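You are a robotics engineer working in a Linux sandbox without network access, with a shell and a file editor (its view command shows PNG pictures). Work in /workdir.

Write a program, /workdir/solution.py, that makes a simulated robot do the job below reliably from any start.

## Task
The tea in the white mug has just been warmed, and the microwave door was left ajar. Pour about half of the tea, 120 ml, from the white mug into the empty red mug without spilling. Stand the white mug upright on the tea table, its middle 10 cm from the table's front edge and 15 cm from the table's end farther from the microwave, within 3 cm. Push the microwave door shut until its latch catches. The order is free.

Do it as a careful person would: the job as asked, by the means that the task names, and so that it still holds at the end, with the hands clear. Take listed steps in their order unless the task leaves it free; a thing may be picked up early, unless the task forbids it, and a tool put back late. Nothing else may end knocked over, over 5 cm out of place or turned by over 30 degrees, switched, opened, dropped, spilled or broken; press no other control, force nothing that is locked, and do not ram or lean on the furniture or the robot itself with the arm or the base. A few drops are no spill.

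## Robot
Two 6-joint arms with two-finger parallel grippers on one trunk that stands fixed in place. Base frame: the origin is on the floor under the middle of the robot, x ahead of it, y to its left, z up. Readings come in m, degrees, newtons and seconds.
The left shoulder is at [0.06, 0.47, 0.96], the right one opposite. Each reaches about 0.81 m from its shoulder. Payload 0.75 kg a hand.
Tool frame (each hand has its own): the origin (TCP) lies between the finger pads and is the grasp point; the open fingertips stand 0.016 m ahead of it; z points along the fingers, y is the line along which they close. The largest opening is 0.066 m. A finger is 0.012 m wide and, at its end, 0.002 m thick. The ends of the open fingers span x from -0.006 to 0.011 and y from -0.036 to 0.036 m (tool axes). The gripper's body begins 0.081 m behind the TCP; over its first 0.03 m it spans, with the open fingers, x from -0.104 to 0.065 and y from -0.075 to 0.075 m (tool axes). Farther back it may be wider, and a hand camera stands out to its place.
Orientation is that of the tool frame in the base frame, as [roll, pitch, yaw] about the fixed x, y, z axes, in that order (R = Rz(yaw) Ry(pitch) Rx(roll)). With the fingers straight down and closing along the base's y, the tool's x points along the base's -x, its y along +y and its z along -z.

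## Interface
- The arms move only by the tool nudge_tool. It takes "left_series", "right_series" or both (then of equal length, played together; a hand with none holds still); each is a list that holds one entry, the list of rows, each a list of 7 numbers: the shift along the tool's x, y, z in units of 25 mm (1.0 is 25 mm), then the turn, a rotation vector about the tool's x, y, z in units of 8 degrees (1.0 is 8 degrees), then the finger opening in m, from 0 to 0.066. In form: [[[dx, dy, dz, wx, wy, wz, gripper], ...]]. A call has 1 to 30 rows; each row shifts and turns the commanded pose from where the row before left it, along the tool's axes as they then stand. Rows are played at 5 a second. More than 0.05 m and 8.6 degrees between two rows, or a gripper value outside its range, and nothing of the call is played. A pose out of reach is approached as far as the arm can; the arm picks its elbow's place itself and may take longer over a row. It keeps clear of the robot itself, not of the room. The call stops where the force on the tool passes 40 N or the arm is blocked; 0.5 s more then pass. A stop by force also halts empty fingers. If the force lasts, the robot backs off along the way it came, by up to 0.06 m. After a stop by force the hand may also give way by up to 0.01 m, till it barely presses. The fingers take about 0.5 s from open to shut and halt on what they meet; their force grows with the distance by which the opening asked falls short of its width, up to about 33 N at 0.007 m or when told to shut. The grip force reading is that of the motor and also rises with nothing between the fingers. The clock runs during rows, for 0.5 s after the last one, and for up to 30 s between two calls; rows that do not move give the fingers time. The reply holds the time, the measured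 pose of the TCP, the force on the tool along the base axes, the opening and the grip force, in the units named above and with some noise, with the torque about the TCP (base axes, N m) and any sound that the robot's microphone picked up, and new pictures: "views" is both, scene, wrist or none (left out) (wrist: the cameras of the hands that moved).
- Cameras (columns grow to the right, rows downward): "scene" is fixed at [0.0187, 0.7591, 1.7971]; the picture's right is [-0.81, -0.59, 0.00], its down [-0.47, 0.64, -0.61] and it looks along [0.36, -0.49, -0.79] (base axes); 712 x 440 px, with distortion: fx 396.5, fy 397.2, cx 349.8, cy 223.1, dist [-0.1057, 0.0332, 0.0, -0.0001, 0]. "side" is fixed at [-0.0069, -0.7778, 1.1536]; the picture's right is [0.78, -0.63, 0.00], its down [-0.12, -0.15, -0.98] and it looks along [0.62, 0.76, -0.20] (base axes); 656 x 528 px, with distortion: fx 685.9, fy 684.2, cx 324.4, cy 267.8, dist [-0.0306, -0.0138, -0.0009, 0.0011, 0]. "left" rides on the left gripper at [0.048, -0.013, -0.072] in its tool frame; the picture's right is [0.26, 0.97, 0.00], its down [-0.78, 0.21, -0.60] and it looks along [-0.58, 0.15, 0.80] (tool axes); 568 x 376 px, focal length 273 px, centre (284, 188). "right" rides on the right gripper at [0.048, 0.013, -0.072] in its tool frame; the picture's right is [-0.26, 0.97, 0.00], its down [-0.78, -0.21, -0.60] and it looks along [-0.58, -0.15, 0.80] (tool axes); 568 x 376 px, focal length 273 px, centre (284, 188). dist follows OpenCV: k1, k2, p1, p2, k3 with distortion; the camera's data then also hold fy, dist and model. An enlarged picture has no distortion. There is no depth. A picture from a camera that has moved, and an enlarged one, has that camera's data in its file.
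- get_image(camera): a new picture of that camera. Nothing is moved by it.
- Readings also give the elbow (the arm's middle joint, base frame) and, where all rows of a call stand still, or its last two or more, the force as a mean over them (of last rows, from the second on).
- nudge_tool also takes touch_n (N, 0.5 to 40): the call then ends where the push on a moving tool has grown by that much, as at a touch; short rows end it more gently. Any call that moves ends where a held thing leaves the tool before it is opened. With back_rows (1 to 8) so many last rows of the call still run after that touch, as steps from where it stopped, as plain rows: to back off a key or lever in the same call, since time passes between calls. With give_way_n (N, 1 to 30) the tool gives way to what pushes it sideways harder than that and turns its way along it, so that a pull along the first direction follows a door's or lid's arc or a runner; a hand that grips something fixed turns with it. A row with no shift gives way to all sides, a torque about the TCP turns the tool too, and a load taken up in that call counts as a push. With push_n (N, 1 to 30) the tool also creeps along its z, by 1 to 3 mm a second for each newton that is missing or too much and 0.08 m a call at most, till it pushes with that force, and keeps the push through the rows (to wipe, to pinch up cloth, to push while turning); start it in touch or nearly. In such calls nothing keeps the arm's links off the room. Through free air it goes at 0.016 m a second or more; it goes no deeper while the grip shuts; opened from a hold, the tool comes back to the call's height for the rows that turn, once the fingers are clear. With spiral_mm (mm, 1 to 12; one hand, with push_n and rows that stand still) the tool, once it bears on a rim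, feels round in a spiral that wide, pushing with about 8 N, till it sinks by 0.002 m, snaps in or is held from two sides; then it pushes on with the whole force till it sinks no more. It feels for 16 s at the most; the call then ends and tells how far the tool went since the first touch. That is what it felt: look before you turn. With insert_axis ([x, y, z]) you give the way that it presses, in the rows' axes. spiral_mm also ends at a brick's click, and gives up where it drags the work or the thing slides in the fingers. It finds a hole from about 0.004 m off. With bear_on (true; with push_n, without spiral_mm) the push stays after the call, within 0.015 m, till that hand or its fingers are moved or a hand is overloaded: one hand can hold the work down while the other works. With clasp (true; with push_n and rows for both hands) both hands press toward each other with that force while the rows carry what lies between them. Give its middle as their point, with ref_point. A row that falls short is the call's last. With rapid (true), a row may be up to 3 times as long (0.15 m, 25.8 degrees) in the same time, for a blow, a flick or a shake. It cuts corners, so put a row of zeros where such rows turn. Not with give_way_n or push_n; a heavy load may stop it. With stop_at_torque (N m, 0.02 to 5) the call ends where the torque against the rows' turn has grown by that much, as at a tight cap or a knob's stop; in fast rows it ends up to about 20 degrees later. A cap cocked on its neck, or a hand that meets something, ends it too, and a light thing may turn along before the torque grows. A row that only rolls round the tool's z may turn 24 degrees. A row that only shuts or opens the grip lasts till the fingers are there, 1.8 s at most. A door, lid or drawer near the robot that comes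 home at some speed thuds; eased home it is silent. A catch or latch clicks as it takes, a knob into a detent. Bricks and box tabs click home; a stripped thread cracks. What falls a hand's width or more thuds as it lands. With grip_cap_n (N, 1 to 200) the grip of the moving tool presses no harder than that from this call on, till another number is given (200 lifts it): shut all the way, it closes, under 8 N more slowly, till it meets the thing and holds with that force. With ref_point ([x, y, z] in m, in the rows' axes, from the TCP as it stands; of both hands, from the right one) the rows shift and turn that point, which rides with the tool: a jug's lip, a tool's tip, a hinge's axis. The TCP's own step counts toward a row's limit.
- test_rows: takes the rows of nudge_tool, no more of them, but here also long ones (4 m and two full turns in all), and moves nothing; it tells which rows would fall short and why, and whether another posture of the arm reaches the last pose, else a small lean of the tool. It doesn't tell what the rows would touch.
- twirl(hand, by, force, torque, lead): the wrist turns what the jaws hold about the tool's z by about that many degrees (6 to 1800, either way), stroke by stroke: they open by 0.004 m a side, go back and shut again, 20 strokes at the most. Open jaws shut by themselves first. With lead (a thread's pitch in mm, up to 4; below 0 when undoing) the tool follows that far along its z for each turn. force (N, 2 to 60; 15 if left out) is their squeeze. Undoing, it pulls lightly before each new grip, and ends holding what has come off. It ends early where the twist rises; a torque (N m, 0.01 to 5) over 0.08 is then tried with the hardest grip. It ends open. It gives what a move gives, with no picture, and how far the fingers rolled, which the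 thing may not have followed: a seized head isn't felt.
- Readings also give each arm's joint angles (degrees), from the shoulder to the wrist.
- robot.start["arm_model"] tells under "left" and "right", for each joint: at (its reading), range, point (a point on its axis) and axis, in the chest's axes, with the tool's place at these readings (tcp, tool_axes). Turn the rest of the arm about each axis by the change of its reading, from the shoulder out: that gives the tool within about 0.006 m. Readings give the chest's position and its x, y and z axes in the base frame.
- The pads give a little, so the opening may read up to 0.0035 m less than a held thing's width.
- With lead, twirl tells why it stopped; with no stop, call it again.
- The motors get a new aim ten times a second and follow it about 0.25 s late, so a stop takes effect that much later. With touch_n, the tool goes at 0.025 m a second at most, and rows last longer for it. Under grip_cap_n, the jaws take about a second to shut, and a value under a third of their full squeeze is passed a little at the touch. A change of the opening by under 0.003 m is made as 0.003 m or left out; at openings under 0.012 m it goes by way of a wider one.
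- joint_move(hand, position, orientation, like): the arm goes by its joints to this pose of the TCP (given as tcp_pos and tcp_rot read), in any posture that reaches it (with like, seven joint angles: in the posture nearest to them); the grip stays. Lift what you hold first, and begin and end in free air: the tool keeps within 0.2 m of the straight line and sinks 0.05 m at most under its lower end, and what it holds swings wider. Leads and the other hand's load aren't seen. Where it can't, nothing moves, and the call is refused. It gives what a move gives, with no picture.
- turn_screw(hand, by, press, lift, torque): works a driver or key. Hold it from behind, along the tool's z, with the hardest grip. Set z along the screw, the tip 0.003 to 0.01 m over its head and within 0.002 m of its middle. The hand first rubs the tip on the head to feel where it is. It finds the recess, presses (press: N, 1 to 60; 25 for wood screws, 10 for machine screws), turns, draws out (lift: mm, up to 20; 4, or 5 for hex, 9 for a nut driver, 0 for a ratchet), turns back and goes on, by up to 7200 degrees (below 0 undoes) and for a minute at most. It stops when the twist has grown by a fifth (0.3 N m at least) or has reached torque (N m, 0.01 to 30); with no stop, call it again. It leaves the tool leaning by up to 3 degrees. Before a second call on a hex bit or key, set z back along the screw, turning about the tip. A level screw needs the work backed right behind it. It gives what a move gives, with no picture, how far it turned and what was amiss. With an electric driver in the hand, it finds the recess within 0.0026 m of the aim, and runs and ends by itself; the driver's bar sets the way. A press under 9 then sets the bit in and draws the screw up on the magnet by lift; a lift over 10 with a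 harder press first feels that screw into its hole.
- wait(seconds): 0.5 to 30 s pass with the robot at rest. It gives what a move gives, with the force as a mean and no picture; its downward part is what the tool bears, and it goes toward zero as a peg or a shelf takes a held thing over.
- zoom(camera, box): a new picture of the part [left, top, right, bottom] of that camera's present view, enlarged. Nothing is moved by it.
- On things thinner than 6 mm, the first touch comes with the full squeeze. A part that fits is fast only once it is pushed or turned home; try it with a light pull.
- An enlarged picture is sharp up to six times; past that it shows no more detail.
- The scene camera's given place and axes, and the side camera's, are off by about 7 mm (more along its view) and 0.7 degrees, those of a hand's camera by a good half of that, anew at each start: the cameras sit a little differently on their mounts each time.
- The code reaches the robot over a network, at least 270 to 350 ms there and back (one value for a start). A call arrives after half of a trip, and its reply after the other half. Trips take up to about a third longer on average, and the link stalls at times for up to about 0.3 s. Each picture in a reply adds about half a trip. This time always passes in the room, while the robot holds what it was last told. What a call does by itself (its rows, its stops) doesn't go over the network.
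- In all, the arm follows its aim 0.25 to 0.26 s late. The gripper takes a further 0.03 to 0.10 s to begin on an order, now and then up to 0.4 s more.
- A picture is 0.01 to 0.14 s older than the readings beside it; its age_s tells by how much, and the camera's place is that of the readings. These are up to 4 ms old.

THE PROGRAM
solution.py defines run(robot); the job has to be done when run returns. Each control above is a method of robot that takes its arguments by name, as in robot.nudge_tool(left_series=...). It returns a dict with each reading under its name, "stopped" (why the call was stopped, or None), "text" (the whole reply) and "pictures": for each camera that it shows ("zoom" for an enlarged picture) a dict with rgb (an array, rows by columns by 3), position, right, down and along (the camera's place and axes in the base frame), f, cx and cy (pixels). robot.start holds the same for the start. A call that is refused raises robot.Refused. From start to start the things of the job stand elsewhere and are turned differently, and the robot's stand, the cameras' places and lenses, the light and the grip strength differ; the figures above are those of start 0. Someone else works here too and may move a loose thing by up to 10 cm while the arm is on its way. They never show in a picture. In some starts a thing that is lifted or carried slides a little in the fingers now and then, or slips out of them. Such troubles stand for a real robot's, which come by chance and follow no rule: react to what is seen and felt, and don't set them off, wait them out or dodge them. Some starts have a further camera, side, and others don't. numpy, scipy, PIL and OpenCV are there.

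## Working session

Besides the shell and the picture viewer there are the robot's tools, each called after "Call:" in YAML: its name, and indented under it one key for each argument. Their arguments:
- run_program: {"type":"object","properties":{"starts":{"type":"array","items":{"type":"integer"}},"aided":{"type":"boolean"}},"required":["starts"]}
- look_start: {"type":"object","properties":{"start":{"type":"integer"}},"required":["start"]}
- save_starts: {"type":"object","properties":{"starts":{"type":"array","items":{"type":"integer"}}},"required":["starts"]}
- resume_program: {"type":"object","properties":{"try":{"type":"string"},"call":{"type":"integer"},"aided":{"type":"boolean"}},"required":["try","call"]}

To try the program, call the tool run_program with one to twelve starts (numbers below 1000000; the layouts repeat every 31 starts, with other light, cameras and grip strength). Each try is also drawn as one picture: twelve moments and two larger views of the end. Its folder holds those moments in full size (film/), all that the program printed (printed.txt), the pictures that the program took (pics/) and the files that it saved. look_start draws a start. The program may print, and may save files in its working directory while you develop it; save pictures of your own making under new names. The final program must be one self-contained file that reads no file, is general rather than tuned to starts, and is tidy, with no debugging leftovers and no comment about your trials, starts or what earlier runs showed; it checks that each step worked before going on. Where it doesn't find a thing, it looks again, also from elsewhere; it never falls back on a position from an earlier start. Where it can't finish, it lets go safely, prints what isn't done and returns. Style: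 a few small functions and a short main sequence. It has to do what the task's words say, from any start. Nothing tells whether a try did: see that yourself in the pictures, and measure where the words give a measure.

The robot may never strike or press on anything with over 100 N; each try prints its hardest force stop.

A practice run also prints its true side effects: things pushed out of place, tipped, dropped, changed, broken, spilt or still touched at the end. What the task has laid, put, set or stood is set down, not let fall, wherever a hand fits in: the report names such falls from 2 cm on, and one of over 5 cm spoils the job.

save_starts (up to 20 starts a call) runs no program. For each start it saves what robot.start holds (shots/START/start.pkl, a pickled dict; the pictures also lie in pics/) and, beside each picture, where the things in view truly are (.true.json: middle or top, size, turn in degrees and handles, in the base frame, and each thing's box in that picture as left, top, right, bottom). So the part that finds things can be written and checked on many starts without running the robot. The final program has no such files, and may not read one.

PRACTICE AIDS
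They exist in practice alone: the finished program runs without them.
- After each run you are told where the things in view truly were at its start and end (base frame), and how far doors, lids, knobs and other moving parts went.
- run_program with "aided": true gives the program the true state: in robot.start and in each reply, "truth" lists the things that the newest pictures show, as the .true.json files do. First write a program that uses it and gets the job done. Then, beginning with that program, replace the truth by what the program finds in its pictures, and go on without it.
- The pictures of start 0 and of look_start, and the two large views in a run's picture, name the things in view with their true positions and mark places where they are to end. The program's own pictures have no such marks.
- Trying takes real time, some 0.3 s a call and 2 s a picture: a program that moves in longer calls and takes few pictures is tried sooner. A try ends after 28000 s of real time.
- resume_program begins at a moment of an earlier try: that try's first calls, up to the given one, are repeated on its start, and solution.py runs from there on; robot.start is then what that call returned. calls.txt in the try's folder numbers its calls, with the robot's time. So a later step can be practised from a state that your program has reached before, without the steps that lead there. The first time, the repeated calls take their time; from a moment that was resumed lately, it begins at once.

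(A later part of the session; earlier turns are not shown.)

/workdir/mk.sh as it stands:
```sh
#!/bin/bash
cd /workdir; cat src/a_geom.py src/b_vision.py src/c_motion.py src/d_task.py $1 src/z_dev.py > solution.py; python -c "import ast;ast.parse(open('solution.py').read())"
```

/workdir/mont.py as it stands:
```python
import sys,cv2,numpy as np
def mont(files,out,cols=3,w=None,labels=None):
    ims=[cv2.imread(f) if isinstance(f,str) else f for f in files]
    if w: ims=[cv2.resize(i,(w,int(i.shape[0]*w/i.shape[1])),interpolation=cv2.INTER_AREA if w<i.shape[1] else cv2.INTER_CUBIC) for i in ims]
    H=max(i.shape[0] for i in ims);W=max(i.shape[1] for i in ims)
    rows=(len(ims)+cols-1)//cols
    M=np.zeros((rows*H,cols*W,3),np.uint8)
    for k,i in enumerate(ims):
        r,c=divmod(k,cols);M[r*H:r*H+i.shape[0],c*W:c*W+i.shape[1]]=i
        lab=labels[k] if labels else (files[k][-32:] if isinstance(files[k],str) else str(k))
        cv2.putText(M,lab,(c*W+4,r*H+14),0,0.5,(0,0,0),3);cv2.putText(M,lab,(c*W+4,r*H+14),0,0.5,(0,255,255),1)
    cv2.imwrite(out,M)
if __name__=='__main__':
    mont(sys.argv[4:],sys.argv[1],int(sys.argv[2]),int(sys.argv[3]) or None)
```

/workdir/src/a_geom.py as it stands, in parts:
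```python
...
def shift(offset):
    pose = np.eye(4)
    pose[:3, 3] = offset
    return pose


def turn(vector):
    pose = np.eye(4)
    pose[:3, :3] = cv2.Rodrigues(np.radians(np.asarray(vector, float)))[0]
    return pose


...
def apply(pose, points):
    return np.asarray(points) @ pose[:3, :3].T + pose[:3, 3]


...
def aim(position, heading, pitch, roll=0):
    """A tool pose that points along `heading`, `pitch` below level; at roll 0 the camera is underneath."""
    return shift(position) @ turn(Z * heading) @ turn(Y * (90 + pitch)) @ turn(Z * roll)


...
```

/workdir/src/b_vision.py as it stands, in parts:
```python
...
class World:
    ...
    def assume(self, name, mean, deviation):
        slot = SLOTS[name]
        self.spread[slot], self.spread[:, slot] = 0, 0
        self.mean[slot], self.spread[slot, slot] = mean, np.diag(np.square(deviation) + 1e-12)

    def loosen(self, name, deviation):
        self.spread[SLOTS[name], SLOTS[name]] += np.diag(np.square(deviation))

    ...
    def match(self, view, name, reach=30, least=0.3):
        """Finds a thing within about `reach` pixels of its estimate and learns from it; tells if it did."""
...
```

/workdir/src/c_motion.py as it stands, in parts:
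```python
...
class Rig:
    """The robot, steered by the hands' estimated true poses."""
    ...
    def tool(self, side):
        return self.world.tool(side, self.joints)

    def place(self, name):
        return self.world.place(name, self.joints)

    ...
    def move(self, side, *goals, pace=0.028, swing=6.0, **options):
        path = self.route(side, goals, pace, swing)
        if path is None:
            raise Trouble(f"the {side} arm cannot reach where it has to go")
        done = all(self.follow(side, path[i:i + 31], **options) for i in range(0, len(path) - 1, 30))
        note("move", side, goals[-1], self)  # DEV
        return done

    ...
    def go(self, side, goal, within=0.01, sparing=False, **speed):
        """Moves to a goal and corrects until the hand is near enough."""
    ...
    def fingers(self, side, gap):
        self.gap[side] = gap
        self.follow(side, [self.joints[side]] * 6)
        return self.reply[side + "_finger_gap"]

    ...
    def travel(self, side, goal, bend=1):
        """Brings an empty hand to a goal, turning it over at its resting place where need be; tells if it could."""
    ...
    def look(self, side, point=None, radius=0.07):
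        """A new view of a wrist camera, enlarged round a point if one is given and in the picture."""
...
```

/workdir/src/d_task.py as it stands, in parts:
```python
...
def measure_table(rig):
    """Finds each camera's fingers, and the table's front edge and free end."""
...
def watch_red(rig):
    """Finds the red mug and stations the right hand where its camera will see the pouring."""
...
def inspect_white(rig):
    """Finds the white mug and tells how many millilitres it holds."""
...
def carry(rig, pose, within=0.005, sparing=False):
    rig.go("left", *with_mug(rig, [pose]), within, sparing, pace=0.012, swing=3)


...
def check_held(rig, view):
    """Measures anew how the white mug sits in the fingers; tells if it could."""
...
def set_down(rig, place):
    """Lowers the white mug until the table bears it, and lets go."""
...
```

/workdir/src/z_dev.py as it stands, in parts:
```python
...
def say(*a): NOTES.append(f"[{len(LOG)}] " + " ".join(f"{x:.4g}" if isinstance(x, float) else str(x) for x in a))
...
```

```bash
cd /workdir && for s in 101 113 67; do echo == $s; grep SHOT runs/025_start$s/notes.txt | cut -c1-150; done
```

```text
== 101
[40] SHOT grasp 71.3 0.0094 33 [0.4896, 0.1649, 0.8218] [([0.533, 0.165, 0.828], -180.0, 0, [[0.479, 0.164, 0.836]]), ([0.525, 0.058, 0.827], -168.0, 
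[42] SHOT 0 73 0.0091 33.1 [0.4895, 0.1648, 0.8293] [([0.534, 0.167, 0.831], -177.0, 5, [[0.481, 0.164, 0.843]]), ([0.525, 0.058, 0.827], -168.0, 0, [
[44] SHOT 1 74.7 0.009 32.8 [0.4904, 0.1647, 0.8444] [([0.535, 0.167, 0.847], -177.0, 4, [[0.482, 0.164, 0.859]]), ([0.525, 0.058, 0.827], -168.0, 0, 
[46] SHOT 2 76.4 0.009 33.5 [0.4903, 0.1656, 0.8609] [([0.535, 0.168, 0.863], -177.0, 5, [[0.483, 0.165, 0.875]]), ([0.525, 0.058, 0.827], -168.0, 0, 
[48] SHOT 3 78.1 0.009 33 [0.4899, 0.1668, 0.8763] [([0.535, 0.169, 0.879], -176.0, 4, [[0.483, 0.166, 0.891]]), ([0.525, 0.058, 0.827], -168.0, 0, [[
[50] SHOT 4 79.8 0.009 32.5 [0.49, 0.1674, 0.8947] [([0.536, 0.17, 0.898], -176.0, 4, [[0.483, 0.166, 0.909]]), ([0.525, 0.058, 0.827], -168.0, 0, [[0
[52] SHOT 5 81.5 0.009 32.6 [0.4909, 0.1675, 0.913] [([0.537, 0.17, 0.916], -176.0, 4, [[0.484, 0.166, 0.927]]), ([0.525, 0.058, 0.827], -168.0, 0, [[
[54] SHOT 6 83.2 0.009 33 [0.4926, 0.1679, 0.9308] [([0.539, 0.171, 0.934], -175.0, 3, [[0.486, 0.167, 0.945]]), ([0.525, 0.058, 0.827], -168.0, 0, [[
[56] SHOT 7 84.9 0.009 33.1 [0.492, 0.1684, 0.9501] [([0.539, 0.171, 0.954], -175.0, 3, [[0.486, 0.167, 0.965]]), ([0.525, 0.058, 0.827], -168.0, 0, [
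[58] SHOT 8 86.7 0.009 32.6 [0.4917, 0.168, 0.9705] [([0.538, 0.171, 0.975], -176.0, 2, [[0.485, 0.167, 0.985]]), ([0.525, 0.058, 0.827], -168.0, 0, [
[60] SHOT 0 88.6 0.009 32.9 [0.4894, 0.196, 0.9768] [([0.536, 0.199, 0.981], -176.0, 2, [[0.483, 0.195, 0.991]]), ([0.525, 0.058, 0.827], -168.0, 0, [
[62] SHOT 1 90.5 0.009 33 [0.4874, 0.2252, 0.9822] [([0.533, 0.228, 0.988], -176.0, 1, [[0.48, 0.224, 0.996]]), ([0.525, 0.058, 0.827], -168.0, 0, [[0
[64] SHOT 2 92.4 0.0088 32.8 [0.485, 0.2543, 0.9881] [([0.531, 0.259, 0.993], -174.0, 2, [[0.478, 0.253, 1.002]]), ([0.525, 0.058, 0.827], -168.0, 0, 
[66] SHOT 3 94.3 0.0087 33.2 [0.4838, 0.2832, 0.9939] [([0.53, 0.287, 1.0], -174.0, 2, [[0.477, 0.281, 1.008]]), ([0.525, 0.058, 0.827], -168.0, 0, [[
[68] SHOT 4 96.2 0.0087 32.7 [0.4808, 0.3126, 0.9964] [([0.527, 0.316, 1.003], -175.0, 2, [[0.474, 0.311, 1.011]]), ([0.525, 0.058, 0.827], -168.0, 0,
[70] SHOT 5 98.2 0.0087 33 [0.4796, 0.3416, 0.9984] [([0.527, 0.345, 1.005], -175.0, 2, [[0.473, 0.34, 1.013]]), ([0.525, 0.058, 0.827], -168.0, 0, [[
== 113
[50] SHOT grasp 80.5 0.0086 32.8 [0.4481, 0.0021, 0.8236] [([0.528, 0.018, 0.828], -179.0, 0, [[0.475, 0.018, 0.836]]), ([0.511, -0.107, 0.827], -139.
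[52] SHOT 0 82.2 0.0088 33.3 [0.4455, 0.0039, 0.8303] [([0.526, 0.02, 0.834], -179.0, 2, [[0.473, 0.019, 0.843]]), ([0.511, -0.107, 0.827], -139.0, 0,
[54] SHOT 1 83.9 0.0158 0.7 [0.4451, 0.0046, 0.8449] [([0.528, 0.021, 0.85], -172.0, 11, [[0.476, 0.013, 0.861]]), ([0.511, -0.107, 0.827], -139.0, 0,
[56] SHOT 2 85.5 0.0086 32.8 [0.4459, 0.0056, 0.8562] [([0.529, 0.022, 0.857], -172.0, 12, [[0.477, 0.013, 0.869]]), ([0.511, -0.107, 0.827], -139.0, 
[58] SHOT 3 87.2 0.0179 16.8 [0.4464, 0.0065, 0.8749] [([0.529, 0.002, 0.857], 178.0, 57, [[0.481, -0.003, 0.881]]), ([0.509, -0.11, 0.827], -139.0, 0
[60] SHOT 4 88.8 0.0118 33 [0.4471, 0.0069, 0.8895] [([0.53, 0.002, 0.872], 178.0, 58, [[0.482, -0.003, 0.897]]), ([0.509, -0.11, 0.827], -139.0, 0, [
[62] SHOT 5 90.5 0.0118 33.2 [0.449, 0.0056, 0.9064] [([0.533, 0.0, 0.891], 178.0, 57, [[0.484, -0.005, 0.915]]), ([0.509, -0.11, 0.827], -139.0, 0, [
[64] SHOT 6 92.2 0.0118 32.4 [0.451, 0.0054, 0.9228] [([0.535, 0.0, 0.909], 178.0, 57, [[0.486, -0.005, 0.932]]), ([0.509, -0.11, 0.827], -139.0, 0, [
[66] SHOT 7 93.8 0.0118 32.9 [0.4522, 0.0052, 0.9391] [([0.536, -0.001, 0.927], 178.0, 57, [[0.487, -0.006, 0.95]]), ([0.509, -0.11, 0.827], -139.0, 0
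[68] SHOT 8 95.5 0.0118 32.8 [0.453, 0.0041, 0.957] [([0.537, -0.003, 0.946], 178.0, 57, [[0.488, -0.008, 0.969]]), ([0.509, -0.11, 0.827], -139.0, 0,
[70] SHOT 0 97.4 0.0118 33 [0.4547, 0.0332, 0.9613] [([0.538, 0.027, 0.949], 178.0, 56, [[0.489, 0.022, 0.972]]), ([0.509, -0.11, 0.827], -139.0, 0, [
[72] SHOT 1 99.2 0.0118 33.1 [0.4547, 0.0636, 0.9632] [([0.537, 0.058, 0.95], 178.0, 57, [[0.488, 0.053, 0.973]]), ([0.509, -0.11, 0.827], -139.0, 0, 
[74] SHOT 2 101.1 0.0118 33.1 [0.4538, 0.0921, 0.966] [([0.537, 0.087, 0.953], 178.0, 56, [[0.487, 0.082, 0.975]]), ([0.509, -0.11, 0.827], -139.0, 0,
[76] SHOT 3 103 0.0118 32.9 [0.4529, 0.122, 0.9674] [([0.535, 0.117, 0.954], 178.0, 56, [[0.486, 0.112, 0.976]]), ([0.509, -0.11, 0.827], -139.0, 0, [
[78] SHOT 4 104.8 0.0118 33.3 [0.4521, 0.1518, 0.9703] [([0.534, 0.147, 0.957], 178.0, 56, [[0.485, 0.142, 0.979]]), ([0.509, -0.11, 0.827], -139.0, 0
[80] SHOT 5 106.7 0.0118 32.7 [0.451, 0.1807, 0.9722] [([0.532, 0.175, 0.959], 177.0, 56, [[0.483, 0.171, 0.98]]), ([0.509, -0.11, 0.827], -139.0, 0, 
== 67
```

```bash
cd /workdir && tail -12 runs/025_start67/notes.txt | cut -c1-220; grep -n "mv l" runs/025_start67/notes.txt | tail -3 | cut -c1-200
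cat > x7.py <<'EOF'

SHOT = [0]
def shot(rig, lab):
    o = rig.robot.zoom(camera="right", box=[184, 30, 404, 250]); cv2.imwrite(f"z{SHOT[0]:02d}.jpg", o["pictures"]["zoom"]["rgb"][:, :, ::-1]); SHOT[0] += 1
    t = max((t for t in o["truth"] if t["name"] == "mug" and t["centre"][2] < 1.05), key=lambda t: t["centre"][1])
    say("SHOT", SHOT[0] - 1, lab, "gap", rig.reply["left_finger_gap"], rig.reply["left_grip_force"], "rel", np.round((np.array(t["handles"][0]) - rig.reply["left_tcp_pos"]) * 1000), "c", t["centre"], "yaw", t["yaw"], "tilt", t["tilt"], rig.reply.get("heard"))
    return t["tilt"]
def deep(rig):
    def approach(standoff): return rig.place("white") @ GRASP @ shift(-standoff * Z)
    assert rig.travel("left", shift(0.05 * Z) @ approach(0.17), -1)
    for lift, standoff in ((0.05, 0.17), (0, 0.14), (0, 0.078)):
        rig.go("left", shift(lift * Z) @ approach(standoff), within=0.005 + lift)
        rig.world.loosen("white", [0.008, 0.008, 0.002, 0, 0, 4])
        assert rig.world.match(rig.look("left"), "white")
    rig.fingers("left", 0.028)
    for standoff in (0.057, 0.04, 0.024, 0.014): rig.go("left", approach(standoff), within=0.002, pace=0.008)
    rig.fingers("left", 0.02)
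    shot(rig, "half")
    rig.go("left", approach(0), within=0.002, pace=0.004)
    shot(rig, "in")
    rig.fingers("left", 0.0); rig.holding = True
def run(robot):
    global GRASP
    rig = Rig(robot); measure_table(rig); watch_red(rig)
    for x, z, al, p, dp in CANDS:
        GRASP = shift([x, 0, z]) @ turn(Y * al) @ aim([0, 0, 0], 90, p) @ shift(dp * Z)
        say("SHOT ====", x, z, al, p, dp)
        inspect_white(rig); deep(rig); home = rig.place("white")
        rig.world.assume("held", [0, 0, 0, 0, 0, 0], [0.005, 0.006, 0.005, 3, 4, 6])
        shot(rig, "grasp")
        rig.move("left", shift(0.015 * Z) @ rig.tool("left"), pace=0.003); carry(rig, shift(0.05 * Z) @ home); shot(rig, "lifted")
        for extra in (0.007, 0.01, 0.01, 0.01, 0.02):
            rig.fingers("left", rig.reply["left_finger_gap"] + extra); rig.holding = True; tilt = shot(rig, f"loose {extra}")
            rig.fingers("left", 0.0); rig.holding = True; shot(rig, "shut")
            if tilt > 35: return
        check_held(rig, rig.look("right", apply(rig.place("held"), 0.05 * Z), 0.09))
        set_down(rig, home); shot(rig, "down")
EOF
(cat x7.py; echo 'CANDS=[(0.067,0.046,16,25,0.013),(0.068,0.052,8,25,0.013),(0.067,0.046,16,25,0.018)]') > x8.py; ./mk.sh x8.py
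```

```text
              ~~~~~~~~~~~~~~~~~~~~~^^^^^^^^^^^^^^^^^^^^^^^^^^^^^^^^^^^^^^^^^^^^^^^^^^^^^^^^^^^^^^^^^^^^^^^
                                    like=np.insert(posture, 2, 0).tolist()))
                                    ^^^^^^^^^^^^^^^^^^^^^^^^^^^^^^^^^^^^^^^
  File "solution.py", line 1004, in call
    out = getattr(s.r, name)(**kw); LOG.append((name, kw, out)); return out
           ~~~~~~~~~~~~^^
Refused: it found no way there; nothing moved

41:[27]   mv l t 49.7 [0.49  0.294 1.039] err [-3.5 -1.8  1.2] [ 0.2  0.  -0.4] q [ 16.  17.  71.  12.  88. -48.] F [-16.1, 5.2, -5.2] 0.066 
45:[29]   mv l t 53.1 [0.505 0.128 1.014] err [-1.8 -2.6 -1.2] [-0.   0.4 -0.5] q [ 32.  29.  59.  15.  76. -34.] F [-17.4, 10.4, -4.7] 0.066 
50:[31]   mv l t 56.5 [0.38 0.3  1.12] err [ 0.7 -2.9 -0.5] [-0.7 -0.3  0.1] q [ 17.  -9.  92.  19.  84. -47.] F [13.3, -4.8, 5.5] 0.066 
```

Call:
run_program:
  starts: [97]
  aided: true

```text
start 97: the program ran to its end; ended at 81 s after 57 calls; force stops 0; side effects: mug tipped; spilled 203 ml or g; something was spilt; picture: runs/026_start97/film.png
truly, at the start (base frame, m): mug middle [0.501, 0.23, 0.827], turned 180.0 degrees; mug middle [0.516, 0.06, 0.827], turned -21.0 degrees; tea table top [0.56, 0.05, 0.78], turned 90.0 degrees; microwave door middle [0.602, -0.029, 0.916], turned to 20.0 degrees (shut 0.0, open 100.0); teaspoon middle [0.51, -0.119, 0.787], turned -90.0 degrees; microwave power dial middle [0.63, -0.253, 0.967], turned to 180.0 degrees (shut 0.0, open 180.0); microwave timer dial middle [0.63, -0.253, 0.874], turned to 0.0 degrees (shut 0.0, open 300.0)
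truly, at the end (base frame, m): mug middle [0.457, 0.178, 0.806], turned 168.0 degrees; mug middle [0.516, 0.06, 0.827], turned -21.0 degrees; tea table top [0.56, 0.05, 0.78], turned 90.0 degrees; microwave door middle [0.602, -0.029, 0.916], turned to 20.0 degrees (shut 0.0, open 100.0); kettle switch middle [0.713, 0.293, 0.818], turned to 0.0 degrees (shut 0.0, open 14.0); microwave power dial middle [0.63, -0.253, 0.967], turned to 180.0 degrees (shut 0.0, open 180.0); teaspoon middle [0.51, -0.119, 0.787], turned -90.0 degrees; microwave timer dial middle [0.63, -0.253, 0.874], turned to 0.0 degrees (shut 0.0, open 300.0); mug middle [0.8, -0.032, 1.087], turned 90.0 degrees; kettle middle [0.81, 0.317, 0.894], turned -90.0 degrees; kettle base middle [0.81, 0.348, 0.791], turned -90.0 degrees; kettle lid middle [0.811, 0.345, 0.995], turned to -0.0 degrees (shut 0.0, open 82.0); microwave turntable middle [0.793, -0.042, 0.828], turned to 0.0 degrees (shut 0.0, open 90.0); sponge middle [0.611, -0.324, 0.796]
truly, parts that move: microwave door turns from 0 (shut) to 100 (open) degrees: 20 at the start, 20 to 20 on the way, 20 at the end; microwave power dial turns from 0 (shut) to 180 (open) degrees: 180 at the start, 180 to 180 on the way, 180 at the end; microwave timer dial turns from 0 (shut) to 300 (open) degrees: 0 at the start, 0 to 0 on the way, 0 at the end; kettle lid turns from 0 (shut) to 82 (open) degrees: -0 at the start, -0 to -0 on the way, -0 at the end; kettle switch turns from 0 (shut) to 14 (open) degrees: 0 at the start, 0 to 0 on the way, 0 at the end; microwave turntable turns from 0 (shut) to 90 (open) degrees: 0 at the start, 0 to 0 on the way, 0 at the end
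```

```bash
cd /workdir && grep -E "SHOT|Error|Trouble|stopped|match .* held" runs/026_start97/notes.txt | cut -c1-170 | sed 's/  */ /g'; python mont.py v/m1.jpg 5 380 $(ls runs/026_start97/z*.jpg | head -15)
```

```text
[8] SHOT ==== 0.067 0.046 16 25 0.013
[34] SHOT 0 half gap 0.02 0 rel [11. 7. 18.] c [0.501, 0.23, 0.827] yaw 180 tilt 0 None
[36] SHOT 1 in gap 0.0199 0.1 rel [10. 16. 23.] c [0.501, 0.228, 0.827] yaw -178 tilt 0 None
[38] SHOT 2 grasp gap 0.0088 29.9 rel [10. 16. 24.] c [0.503, 0.227, 0.828] yaw -178 tilt 1 None
[41] SHOT 3 lifted gap 0.007 29.9 rel [11. 15. 26.] c [0.502, 0.229, 0.87] yaw -178 tilt 8 None
[43] SHOT 4 loose 0.007 gap 0.0169 8.8 rel [14. 6. 18.] c [0.498, 0.227, 0.85] yaw -173 tilt 28 None
[45] SHOT 5 shut gap 0.009 29.8 rel [14. 5. 19.] c [0.503, 0.224, 0.865] yaw -176 tilt 22 None
[47] SHOT 6 loose 0.01 gap 0.0216 11.5 rel [13. 5. 8.] c [0.497, 0.219, 0.844] yaw 179 tilt 26 None
[49] SHOT 7 shut gap 0.0104 26.7 rel [14. 4. 10.] c [0.506, 0.215, 0.864] yaw 175 tilt 23 None
[51] SHOT 8 loose 0.01 gap 0.0225 6.8 rel [12. 2. 0.] c [0.499, 0.206, 0.841] yaw 167 tilt 22 None
[53] SHOT 9 shut gap 0.0118 30.6 rel [16. 1. 2.] c [0.506, 0.202, 0.854] yaw 161 tilt 45 None
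[55] SHOT 10 loose 0.01 gap 0.0217 0 rel [-20. -36. -98.] c [0.457, 0.178, 0.806] yaw 168 tilt 89 None
[57] SHOT 11 shut gap 0 23.8 rel [-20. -36. -99.] c [0.457, 0.178, 0.806] yaw 168 tilt 89 None
```

View /workdir/v/m1.jpg

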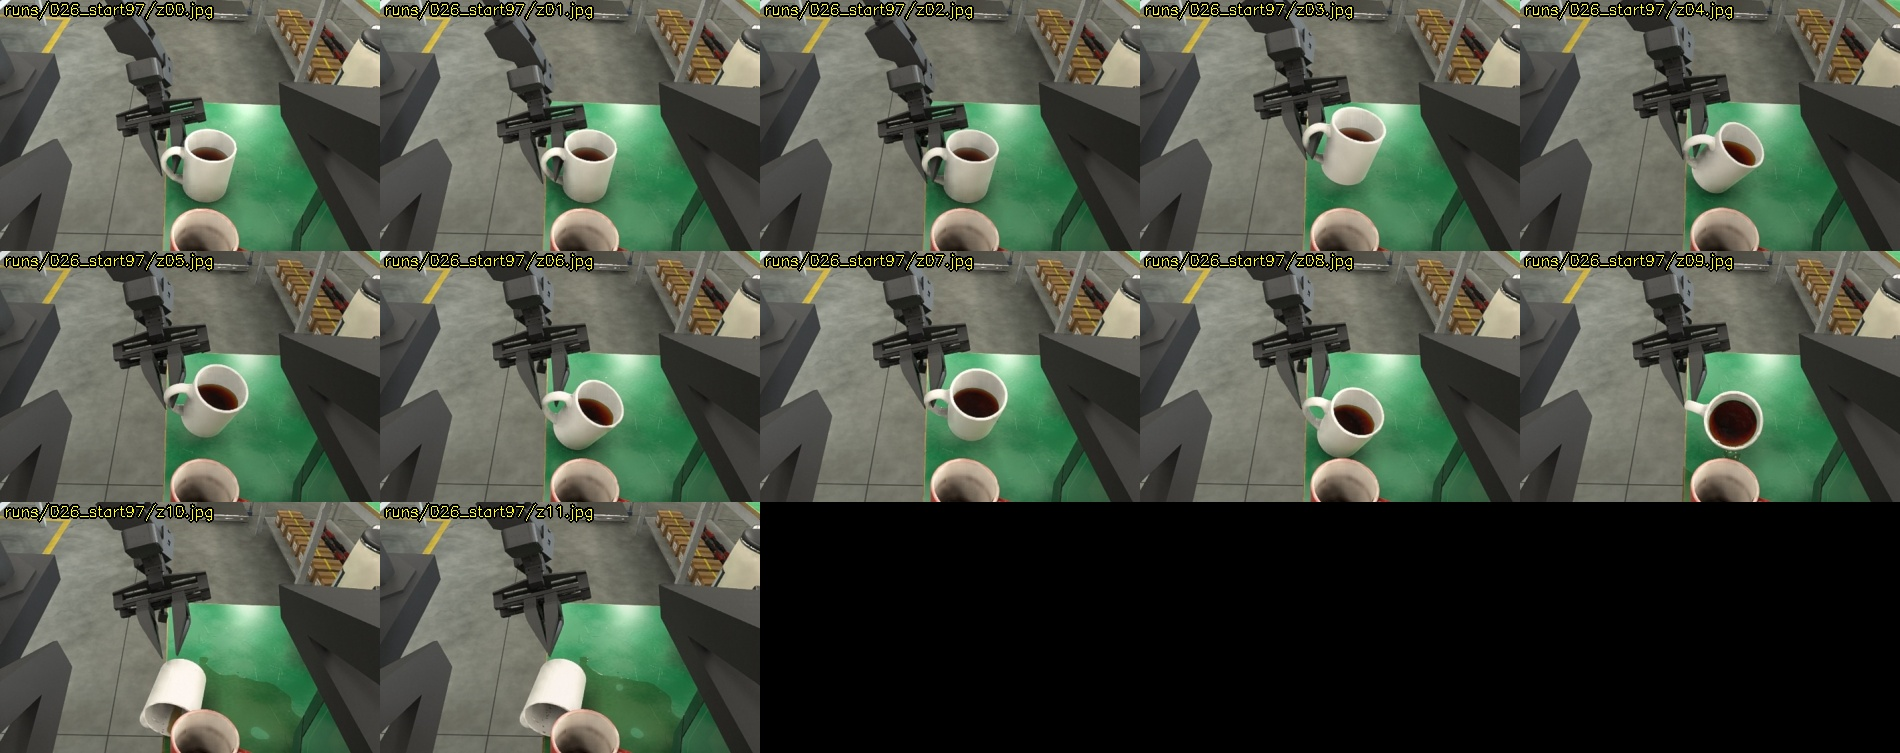

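```bash
cd /workdir; ls; cat mk.sh; wc -l src/*.py; cat src/a_geom.py
```

```text
an1.py
an10.py
an2.py
an3.py
an4.py
an5.py
an6.py
an7.py
an8.py
an9.py
devlib.py
e1.py
e2.py
e3.py
e4.py
e5.py
ed.py
edlib.py
ev1.py
g.sh
lay.py
lib0.py
mk.sh
mont.py
pics
pr.sh
replay.py
runs
shots
solution.py
src
src_v1
start0
summ.py
t1.py
t10.py
t11.py
t12.py
t13.py
t14.py
t15.py
t16.py
t17.py
t18.py
t19.py
t2.py
t20.py
t3.py
t4.py
t5.py
t6.py
t7.py
t8.py
t9.py
v
x1.py
x2.py
x2s.py
x3.py
x4.py
x5.py
x6.py
x7.py
x8.py
#!/bin/bash
cd /workdir; cat src/a_geom.py src/b_vision.py src/c_motion.py src/d_task.py $1 src/z_dev.py > solution.py; python -c "import ast;ast.parse(open('solution.py').read())"
  129 src/a_geom.py
  317 src/b_vision.py
  174 src/c_motion.py
  360 src/d_task.py
   43 src/z_dev.py
 1023 total
"""Shuts the microwave, pours 120 ml of tea into the red mug and stands the white mug on its spot.

The hands lie some degrees off their readings. So each wrist picture is matched against outlines of
the things in it, and one running estimate holds both the things' places and the arms' errors.
Lengths are in metres, angles in degrees, and poses are 4 x 4 matrices.
"""
import cv2
import numpy as np
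from scipy.spatial.transform import Rotation

WANTED_ML = 120
SPOT = np.array([0.10, -0.15, 0.0])  # from the table's front corner at the end far from the microwave

TABLE_TOP = 0.78
MUG_RADIUS, MUG_FOOT, MUG_HEIGHT, MUG_BORE, MUG_FLOOR = 0.0392, 0.0379, 0.0938, 0.0348, 0.006
HANDLE = np.array([(44, 0, 77.7), (52.5, 0, 79.1), (60.1, 0, 75.7), (67.9, 0, 67.1), (70.8, 0, 56.1),
                   (69.4, 0, 45.5), (62.9, 0, 33.5), (54.7, 0, 22.9), (46.7, 0, 17.7)]) / 1000
HANDLE_HALF_THICK, HANDLE_HALF_WIDE = 0.0048, 0.0071
HANDLE_GAP = (0.004, 0.014)  # the fingers' opening on the handle
MIDDLE = 0.008
DOOR_WIDTH, DOOR_FOOT = 0.32, 0.013
FINGER = np.array([(-18.8, 37.7, -33.3), (-1.1, 33, 16.7), (8.5, 33, 16.7), (8.5, 34.9, 16.7),
                   (14.5, 47.8, -13.3)]) / 1000
OPEN = 0.066
X, Y, Z = np.eye(3)


class Trouble(Exception):
    """A step could not be done."""


# ---------------------------------------------------------------- geometry

def unit(v):
    return v / np.linalg.norm(v, axis=-1, keepdims=True)


def shift(offset):
    pose = np.eye(4)
    pose[:3, 3] = offset
    return pose


def turn(vector):
    pose = np.eye(4)
    pose[:3, :3] = cv2.Rodrigues(np.radians(np.asarray(vector, float)))[0]
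    return pose


def invert(pose):
    return np.linalg.inv(pose)


def apply(pose, points):
    return np.asarray(points) @ pose[:3, :3].T + pose[:3, 3]


def rotation_of(pose):
    return Rotation.from_matrix(pose[:3, :3]).as_rotvec(degrees=True)


def heading_of(vector):
    return np.degrees(np.arctan2(vector[1], vector[0]))


def tilt_of(pose):
    return np.degrees(np.arccos(min(1, pose[2, 2])))


def aim(position, heading, pitch, roll=0):
    """A tool pose that points along `heading`, `pitch` below level; at roll 0 the camera is underneath."""
    return shift(position) @ turn(Z * heading) @ turn(Y * (90 + pitch)) @ turn(Z * roll)


def between(start, end, share):
    swing = turn(rotation_of(invert(start) @ end) * share)
    return shift((end - start)[:3, 3] * share) @ start @ swing


GRASP = shift([0.063, 0.002, 0.035]) @ turn(Y * 32) @ aim([0, 0, 0], 90, 33)  # the tool in the mug's frame


class Arm:
    """Kinematics of one arm, by its six moving joints."""
    MOVING = [0, 1, 3, 4, 5, 6]

    def __init__(self, start, side):
        model = start["arm_model"][side]
        chest = shift(start["chest position"])
        chest[:3, :3] = Rotation.from_matrix(np.transpose(start["chest axes"])).as_matrix()
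        self.home, self.limits, axes, points = (
            np.array(model[key], float)[self.MOVING] for key in ("at", "range", "axis", "point"))
        self.limits[2, 0] = 37  # with a straighter elbow the joints' friction reads as a large force
        self.axes, self.points = unit(axes) @ chest[:3, :3].T, apply(chest, points)
        self.tip = chest @ shift(model["tcp"])
        self.tip[:3, :3] = chest[:3, :3] @ Rotation.from_matrix(np.transpose(model["tool_axes"])).as_matrix()
        self.wrist = apply(invert(self.tip), self.points[4])

    def links(self, joints):
        pose = np.eye(4)
        for axis, point, angle in zip(self.axes, self.points, joints - self.home):
            pose = pose @ shift(point) @ turn(axis * angle) @ shift(-point)
            yield pose

    def tool(self, joints):
        return list(self.links(joints))[-1] @ self.tip

    def jacobian(self, joints):
        """The tool's shift and turn for each degree of each joint."""
        links = list(self.links(joints))
        tip = (links[-1] @ self.tip)[:3, 3]
        axes = np.array([link[:3, :3] @ axis for link, axis in zip(links, self.axes)])
        levers = np.array([tip - apply(link, point) for link, point in zip(links, self.points)])
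        return np.hstack([np.radians(np.cross(axes, levers)), axes]).T

    def solve(self, goal, joints):
        """Joint angles near `joints` that put the tool at `goal`, or None."""
        scale = np.array([100, 100, 100, 1, 1, 1])
        for _ in range(40):
            pose = self.tool(joints)
            error = scale * np.r_[(goal - pose)[:3, 3], rotation_of(goal @ invert(pose))]
            if np.abs(error).max() < 0.005:
                inside = (joints > self.limits[:, 0] + 3) & (joints < self.limits[:, 1] - 3)
                return joints if inside.all() else None
            slope = scale[:, None] * self.jacobian(joints)
            step = np.linalg.solve(slope.T @ slope + 1e-4 * np.eye(6), slope.T @ error)
            joints = joints + step * min(1, 15 / np.abs(step).max())
        return None
```

```bash
cd /workdir; cat src/c_motion.py
```

```text
# ---------------------------------------------------------------- moving and looking

REST = {"left": [0.38, 0.30, 1.12], "right": [0.33, -0.27, 1.10]}


def play(lever, loaded):
    """By how much each joint's command leads its reading while it moves down, and up, its scale."""
    down = [-0.25, -1.0 - lever * (2.2 + 2.2 * loaded), -0.75 - 0.45 * loaded, -0.25, -0.25, -0.25]
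    up = [0.25, -0.2 - lever * loaded, -0.05 - 0.3 * loaded, 0.25, 0.25, 0.25]
    return np.array([down, up])


class Rig:
    """The robot, steered by the hands' estimated true poses."""

    def __init__(self, robot):
        self.robot, self.world = robot, World(robot.start)
        self.gap = {side: OPEN for side in REST}
        self.lead = {side: play(0.3, False).mean(0) for side in REST}
        self.joints = {side: arm.home for side, arm in self.world.arms.items()}
        self.heard, self.holding = "", False
        self.read(robot.start)

    def read(self, reply):
        self.reply, self.heard = reply, self.heard + str(reply.get("heard") or "")
        self.holding = self.holding and reply["left_finger_gap"] > HANDLE_GAP[0]
        before, self.joints = self.joints, {side: np.array(reply[side + "_joint angles"])[Arm.MOVING] for side in REST}
        for side in REST:
            self.world.travelled[side] += np.abs(self.joints[side] - before[side]).max()

    def tool(self, side):
        return self.world.tool(side, self.joints)

    def place(self, name):
        return self.world.place(name, self.joints)

    def posture(self, side, goal, joints):
        """Joint readings near `joints` at which the hand is truly at `goal`, or None."""
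        offsets = self.world.mean[SLOTS[side]]
        found = self.world.arms[side].solve(goal, joints + offsets)
        return None if found is None else found - offsets

    def route(self, side, goals, pace=0.028, swing=6.0):
        """Joint readings along straight lines through the goals, or None if the arm cannot follow them."""
        pose, path = self.tool(side), [self.joints[side]]
        for goal in goals:
            length = max(np.linalg.norm((goal - pose)[:3, 3]) / pace, np.linalg.norm(rotation_of(invert(pose) @ goal)) / swing)
            for share in np.linspace(0, 1, int(length) + 2)[1:]:
                path.append(self.posture(side, between(pose, goal, share), path[-1]))
                if path[-1] is None or np.abs(path[-1] - path[-2]).max() > 25:
                    return None
            pose = goal
        return path

    def follow(self, side, path, **options):
        """Plays up to 30 steps of a path, taking up the joints' play where they turn back; tells if all ran."""
        arm, lead, rows = self.world.arms[side], self.lead[side], []
        for here, there in zip(path, path[1:]):
            bounds = play(abs(np.degrees(arm.jacobian(there)[2, 1])), self.holding and side == "left")
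            after = lead + np.clip(np.clip(lead + 4 * (there - here), *bounds) - lead, -1.4, 1.4)
            step, lead = invert(arm.tool(here + lead)) @ arm.tool(there + after), after
            rows.append(np.r_[step[:3, 3] / 0.025, rotation_of(step) / 8, self.gap[side]].tolist())
        expected = self.joints[side] + path[-1] - path[0]
        self.read(self.robot.nudge_tool(**{side + "_series": [rows]}, **options))
        self.lead[side] = np.clip(0 if self.reply["stopped"] else lead + expected - self.joints[side], *bounds)
        return not self.reply["stopped"]

    def move(self, side, *goals, pace=0.028, swing=6.0, **options):
        path = self.route(side, goals, pace, swing)
        if path is None:
            raise Trouble(f"the {side} arm cannot reach where it has to go")
        done = all(self.follow(side, path[i:i + 31], **options) for i in range(0, len(path) - 1, 30))
        note("move", side, goals[-1], self)  # DEV
        return done

    def stairs(self, side, goal):
        """The way to a goal; on a long arm shoulder and elbow take turns on it, the rising one first.

        Where these two work against each other, their friction reads as a force that stops the arm.
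        """
        path, arm, start = self.route(side, [goal]), self.world.arms[side], self.tool(side)
        if path is None:
            return [goal]
        here, there, rise = path[0], path[-1], np.array([0, -1, -1, 0, 0, 0])
        shoulder, elbow = (there - here)[1:3]
        long = min(here[2], there[2]) < (88 if self.holding and side == "left" and elbow > 0 else 58)
        if not long or shoulder * elbow > -0.06:
            return [goal]
        corner = np.where(rise, np.minimum(here, there), (here + there) / 2)
        count, poses = 2 + int(np.abs(there - here)[1:3].max() / 4), []
        postures = np.r_[np.linspace(here, corner, count) + rise, np.linspace(corner, there, count)]
        for posture, share in zip(postures, np.linspace(0, 1, 2 * count)):
            pose, turned = between(start, goal, share), self.world.tool(side, {side: posture})
            poses.append(shift(apply(turned, arm.wrist) - apply(pose, arm.wrist)) @ pose)
        note("text", "  stairs", here.round(), there.round(), bool(self.route(side, poses)))  # DEV
        return poses if self.route(side, poses) else [goal]

    def overhung(self, side, pose):
        """Whether a hand at this pose is so far out that the shoulder may be too weak to lift its load."""
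        return np.hypot(*(pose[:3, 3] - self.world.arms[side].points[1])[:2]) > 0.62

    def bearable(self, side, goal):
        """The goal, moved outwards as far as spares an overhung shoulder from rising."""
        outward = unit((goal[:3, 3] - self.world.arms[side].points[1]) * [1, 1, 0])
        while self.overhung(side, goal) and self.overhung(side, self.tool(side)):
            posture = self.posture(side, goal, self.joints[side])
            if posture is None or posture[1] >= self.joints[side][1]:
                break
            goal = shift(0.001 * outward) @ goal
        return goal

    def go(self, side, goal, within=0.01, sparing=False, **speed):
        """Moves to a goal and corrects until the hand is near enough."""
        for _ in range(4):
            target = self.bearable(side, goal) if sparing else goal
            free = self.move(side, *self.stairs(side, target), **speed)
            if np.linalg.norm((self.tool(side) - target)[:3, 3]) < within and free:
                return
        if not free:
            raise Trouble(f"the {side} arm was stopped: {self.reply['stopped']}")

    def fingers(self, side, gap):
        self.gap[side] = gap
        self.follow(side, [self.joints[side]] * 6)
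        return self.reply[side + "_finger_gap"]

    def wait(self, seconds):
        self.read(self.robot.wait(seconds=seconds))

    def postures(self, side, goal, bend):
        """The postures that reach a goal with the wrist bent to the side of `bend`, the easiest first."""
        seeds = [np.array([-30 if side == "right" else 0, 20, 90, twist, 60 * bend, roll]) * [-1, 1, 1, 1, 1, 1]
                 for twist in (-120, 0, 120) for roll in (-120, 0, 120)]
        found = [self.posture(side, goal, seed) for seed in seeds]
        return sorted((q for q in found if q is not None and q[4] * bend > 0), key=lambda q: np.abs(q[3:]).max())

    def travel(self, side, goal, bend=1):
        """Brings an empty hand to a goal, turning it over at its resting place where need be; tells if it could."""
        if self.joints[side][4] * bend < 0 or self.route(side, [goal]) is None:
            turned = shift(REST[side] - goal[:3, 3]) @ goal
            choices = self.postures(side, goal, bend)
            posture = self.posture(side, turned, choices[0]) if choices else None
            if posture is None:
                return False
            self.go(side, shift(REST[side] - self.tool(side)[:3, 3]) @ self.tool(side), within=0.03)
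            pose = self.world.arms[side].tool(posture)
            angles = Rotation.from_matrix(pose[:3, :3]).as_euler("xyz", degrees=True)
            self.read(self.robot.joint_move(hand=side, position=pose[:3, 3].tolist(), orientation=angles.tolist(),
                                            like=np.insert(posture, 2, 0).tolist()))
            if self.route(side, [goal]) is None:
                return False
        self.go(side, goal, within=0.02)
        return True

    def watching(self, side, target, heading, elevation, distance, roll=0, row=110):
        """The tool pose whose camera sees `target` from that bearing, mid-picture in that row."""
        mount = self.world.mounts[side]
        ray = mount[:3, :3] @ unit(np.array([0, (row - 188) / 273, 1]))
        level = turn(unit(np.cross(ray, Z)) * np.degrees(np.arccos(ray[2])))
        return aim(target, heading, elevation, roll) @ shift(-distance * Z) @ level @ shift(-mount[:3, 3])

    def look(self, side, point=None, radius=0.07):
        """A new view of a wrist camera, enlarged round a point if one is given and in the picture."""
        if point is not None:
            x, y, depth = apply(invert(self.world.camera(side, self.joints)), point)
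            picture = self.robot.start["pictures"][side]
            size = np.array(picture["rgb"].shape[1::-1])
            half = size * min(0.5, picture["f"] * radius / max(depth, 0.01) / size[1])
            middle = np.clip(size / 2 + picture["f"] * np.array([x, y]) / max(depth, 0.01), half, size - half)
            box = np.r_[middle - half, middle + half].astype(int).tolist()
            return self.world.view(self.robot.zoom(camera=side, box=box)["pictures"]["zoom"], side, self.joints)
        return self.world.view(self.robot.get_image(camera=side)["pictures"][side], side, self.joints)
```

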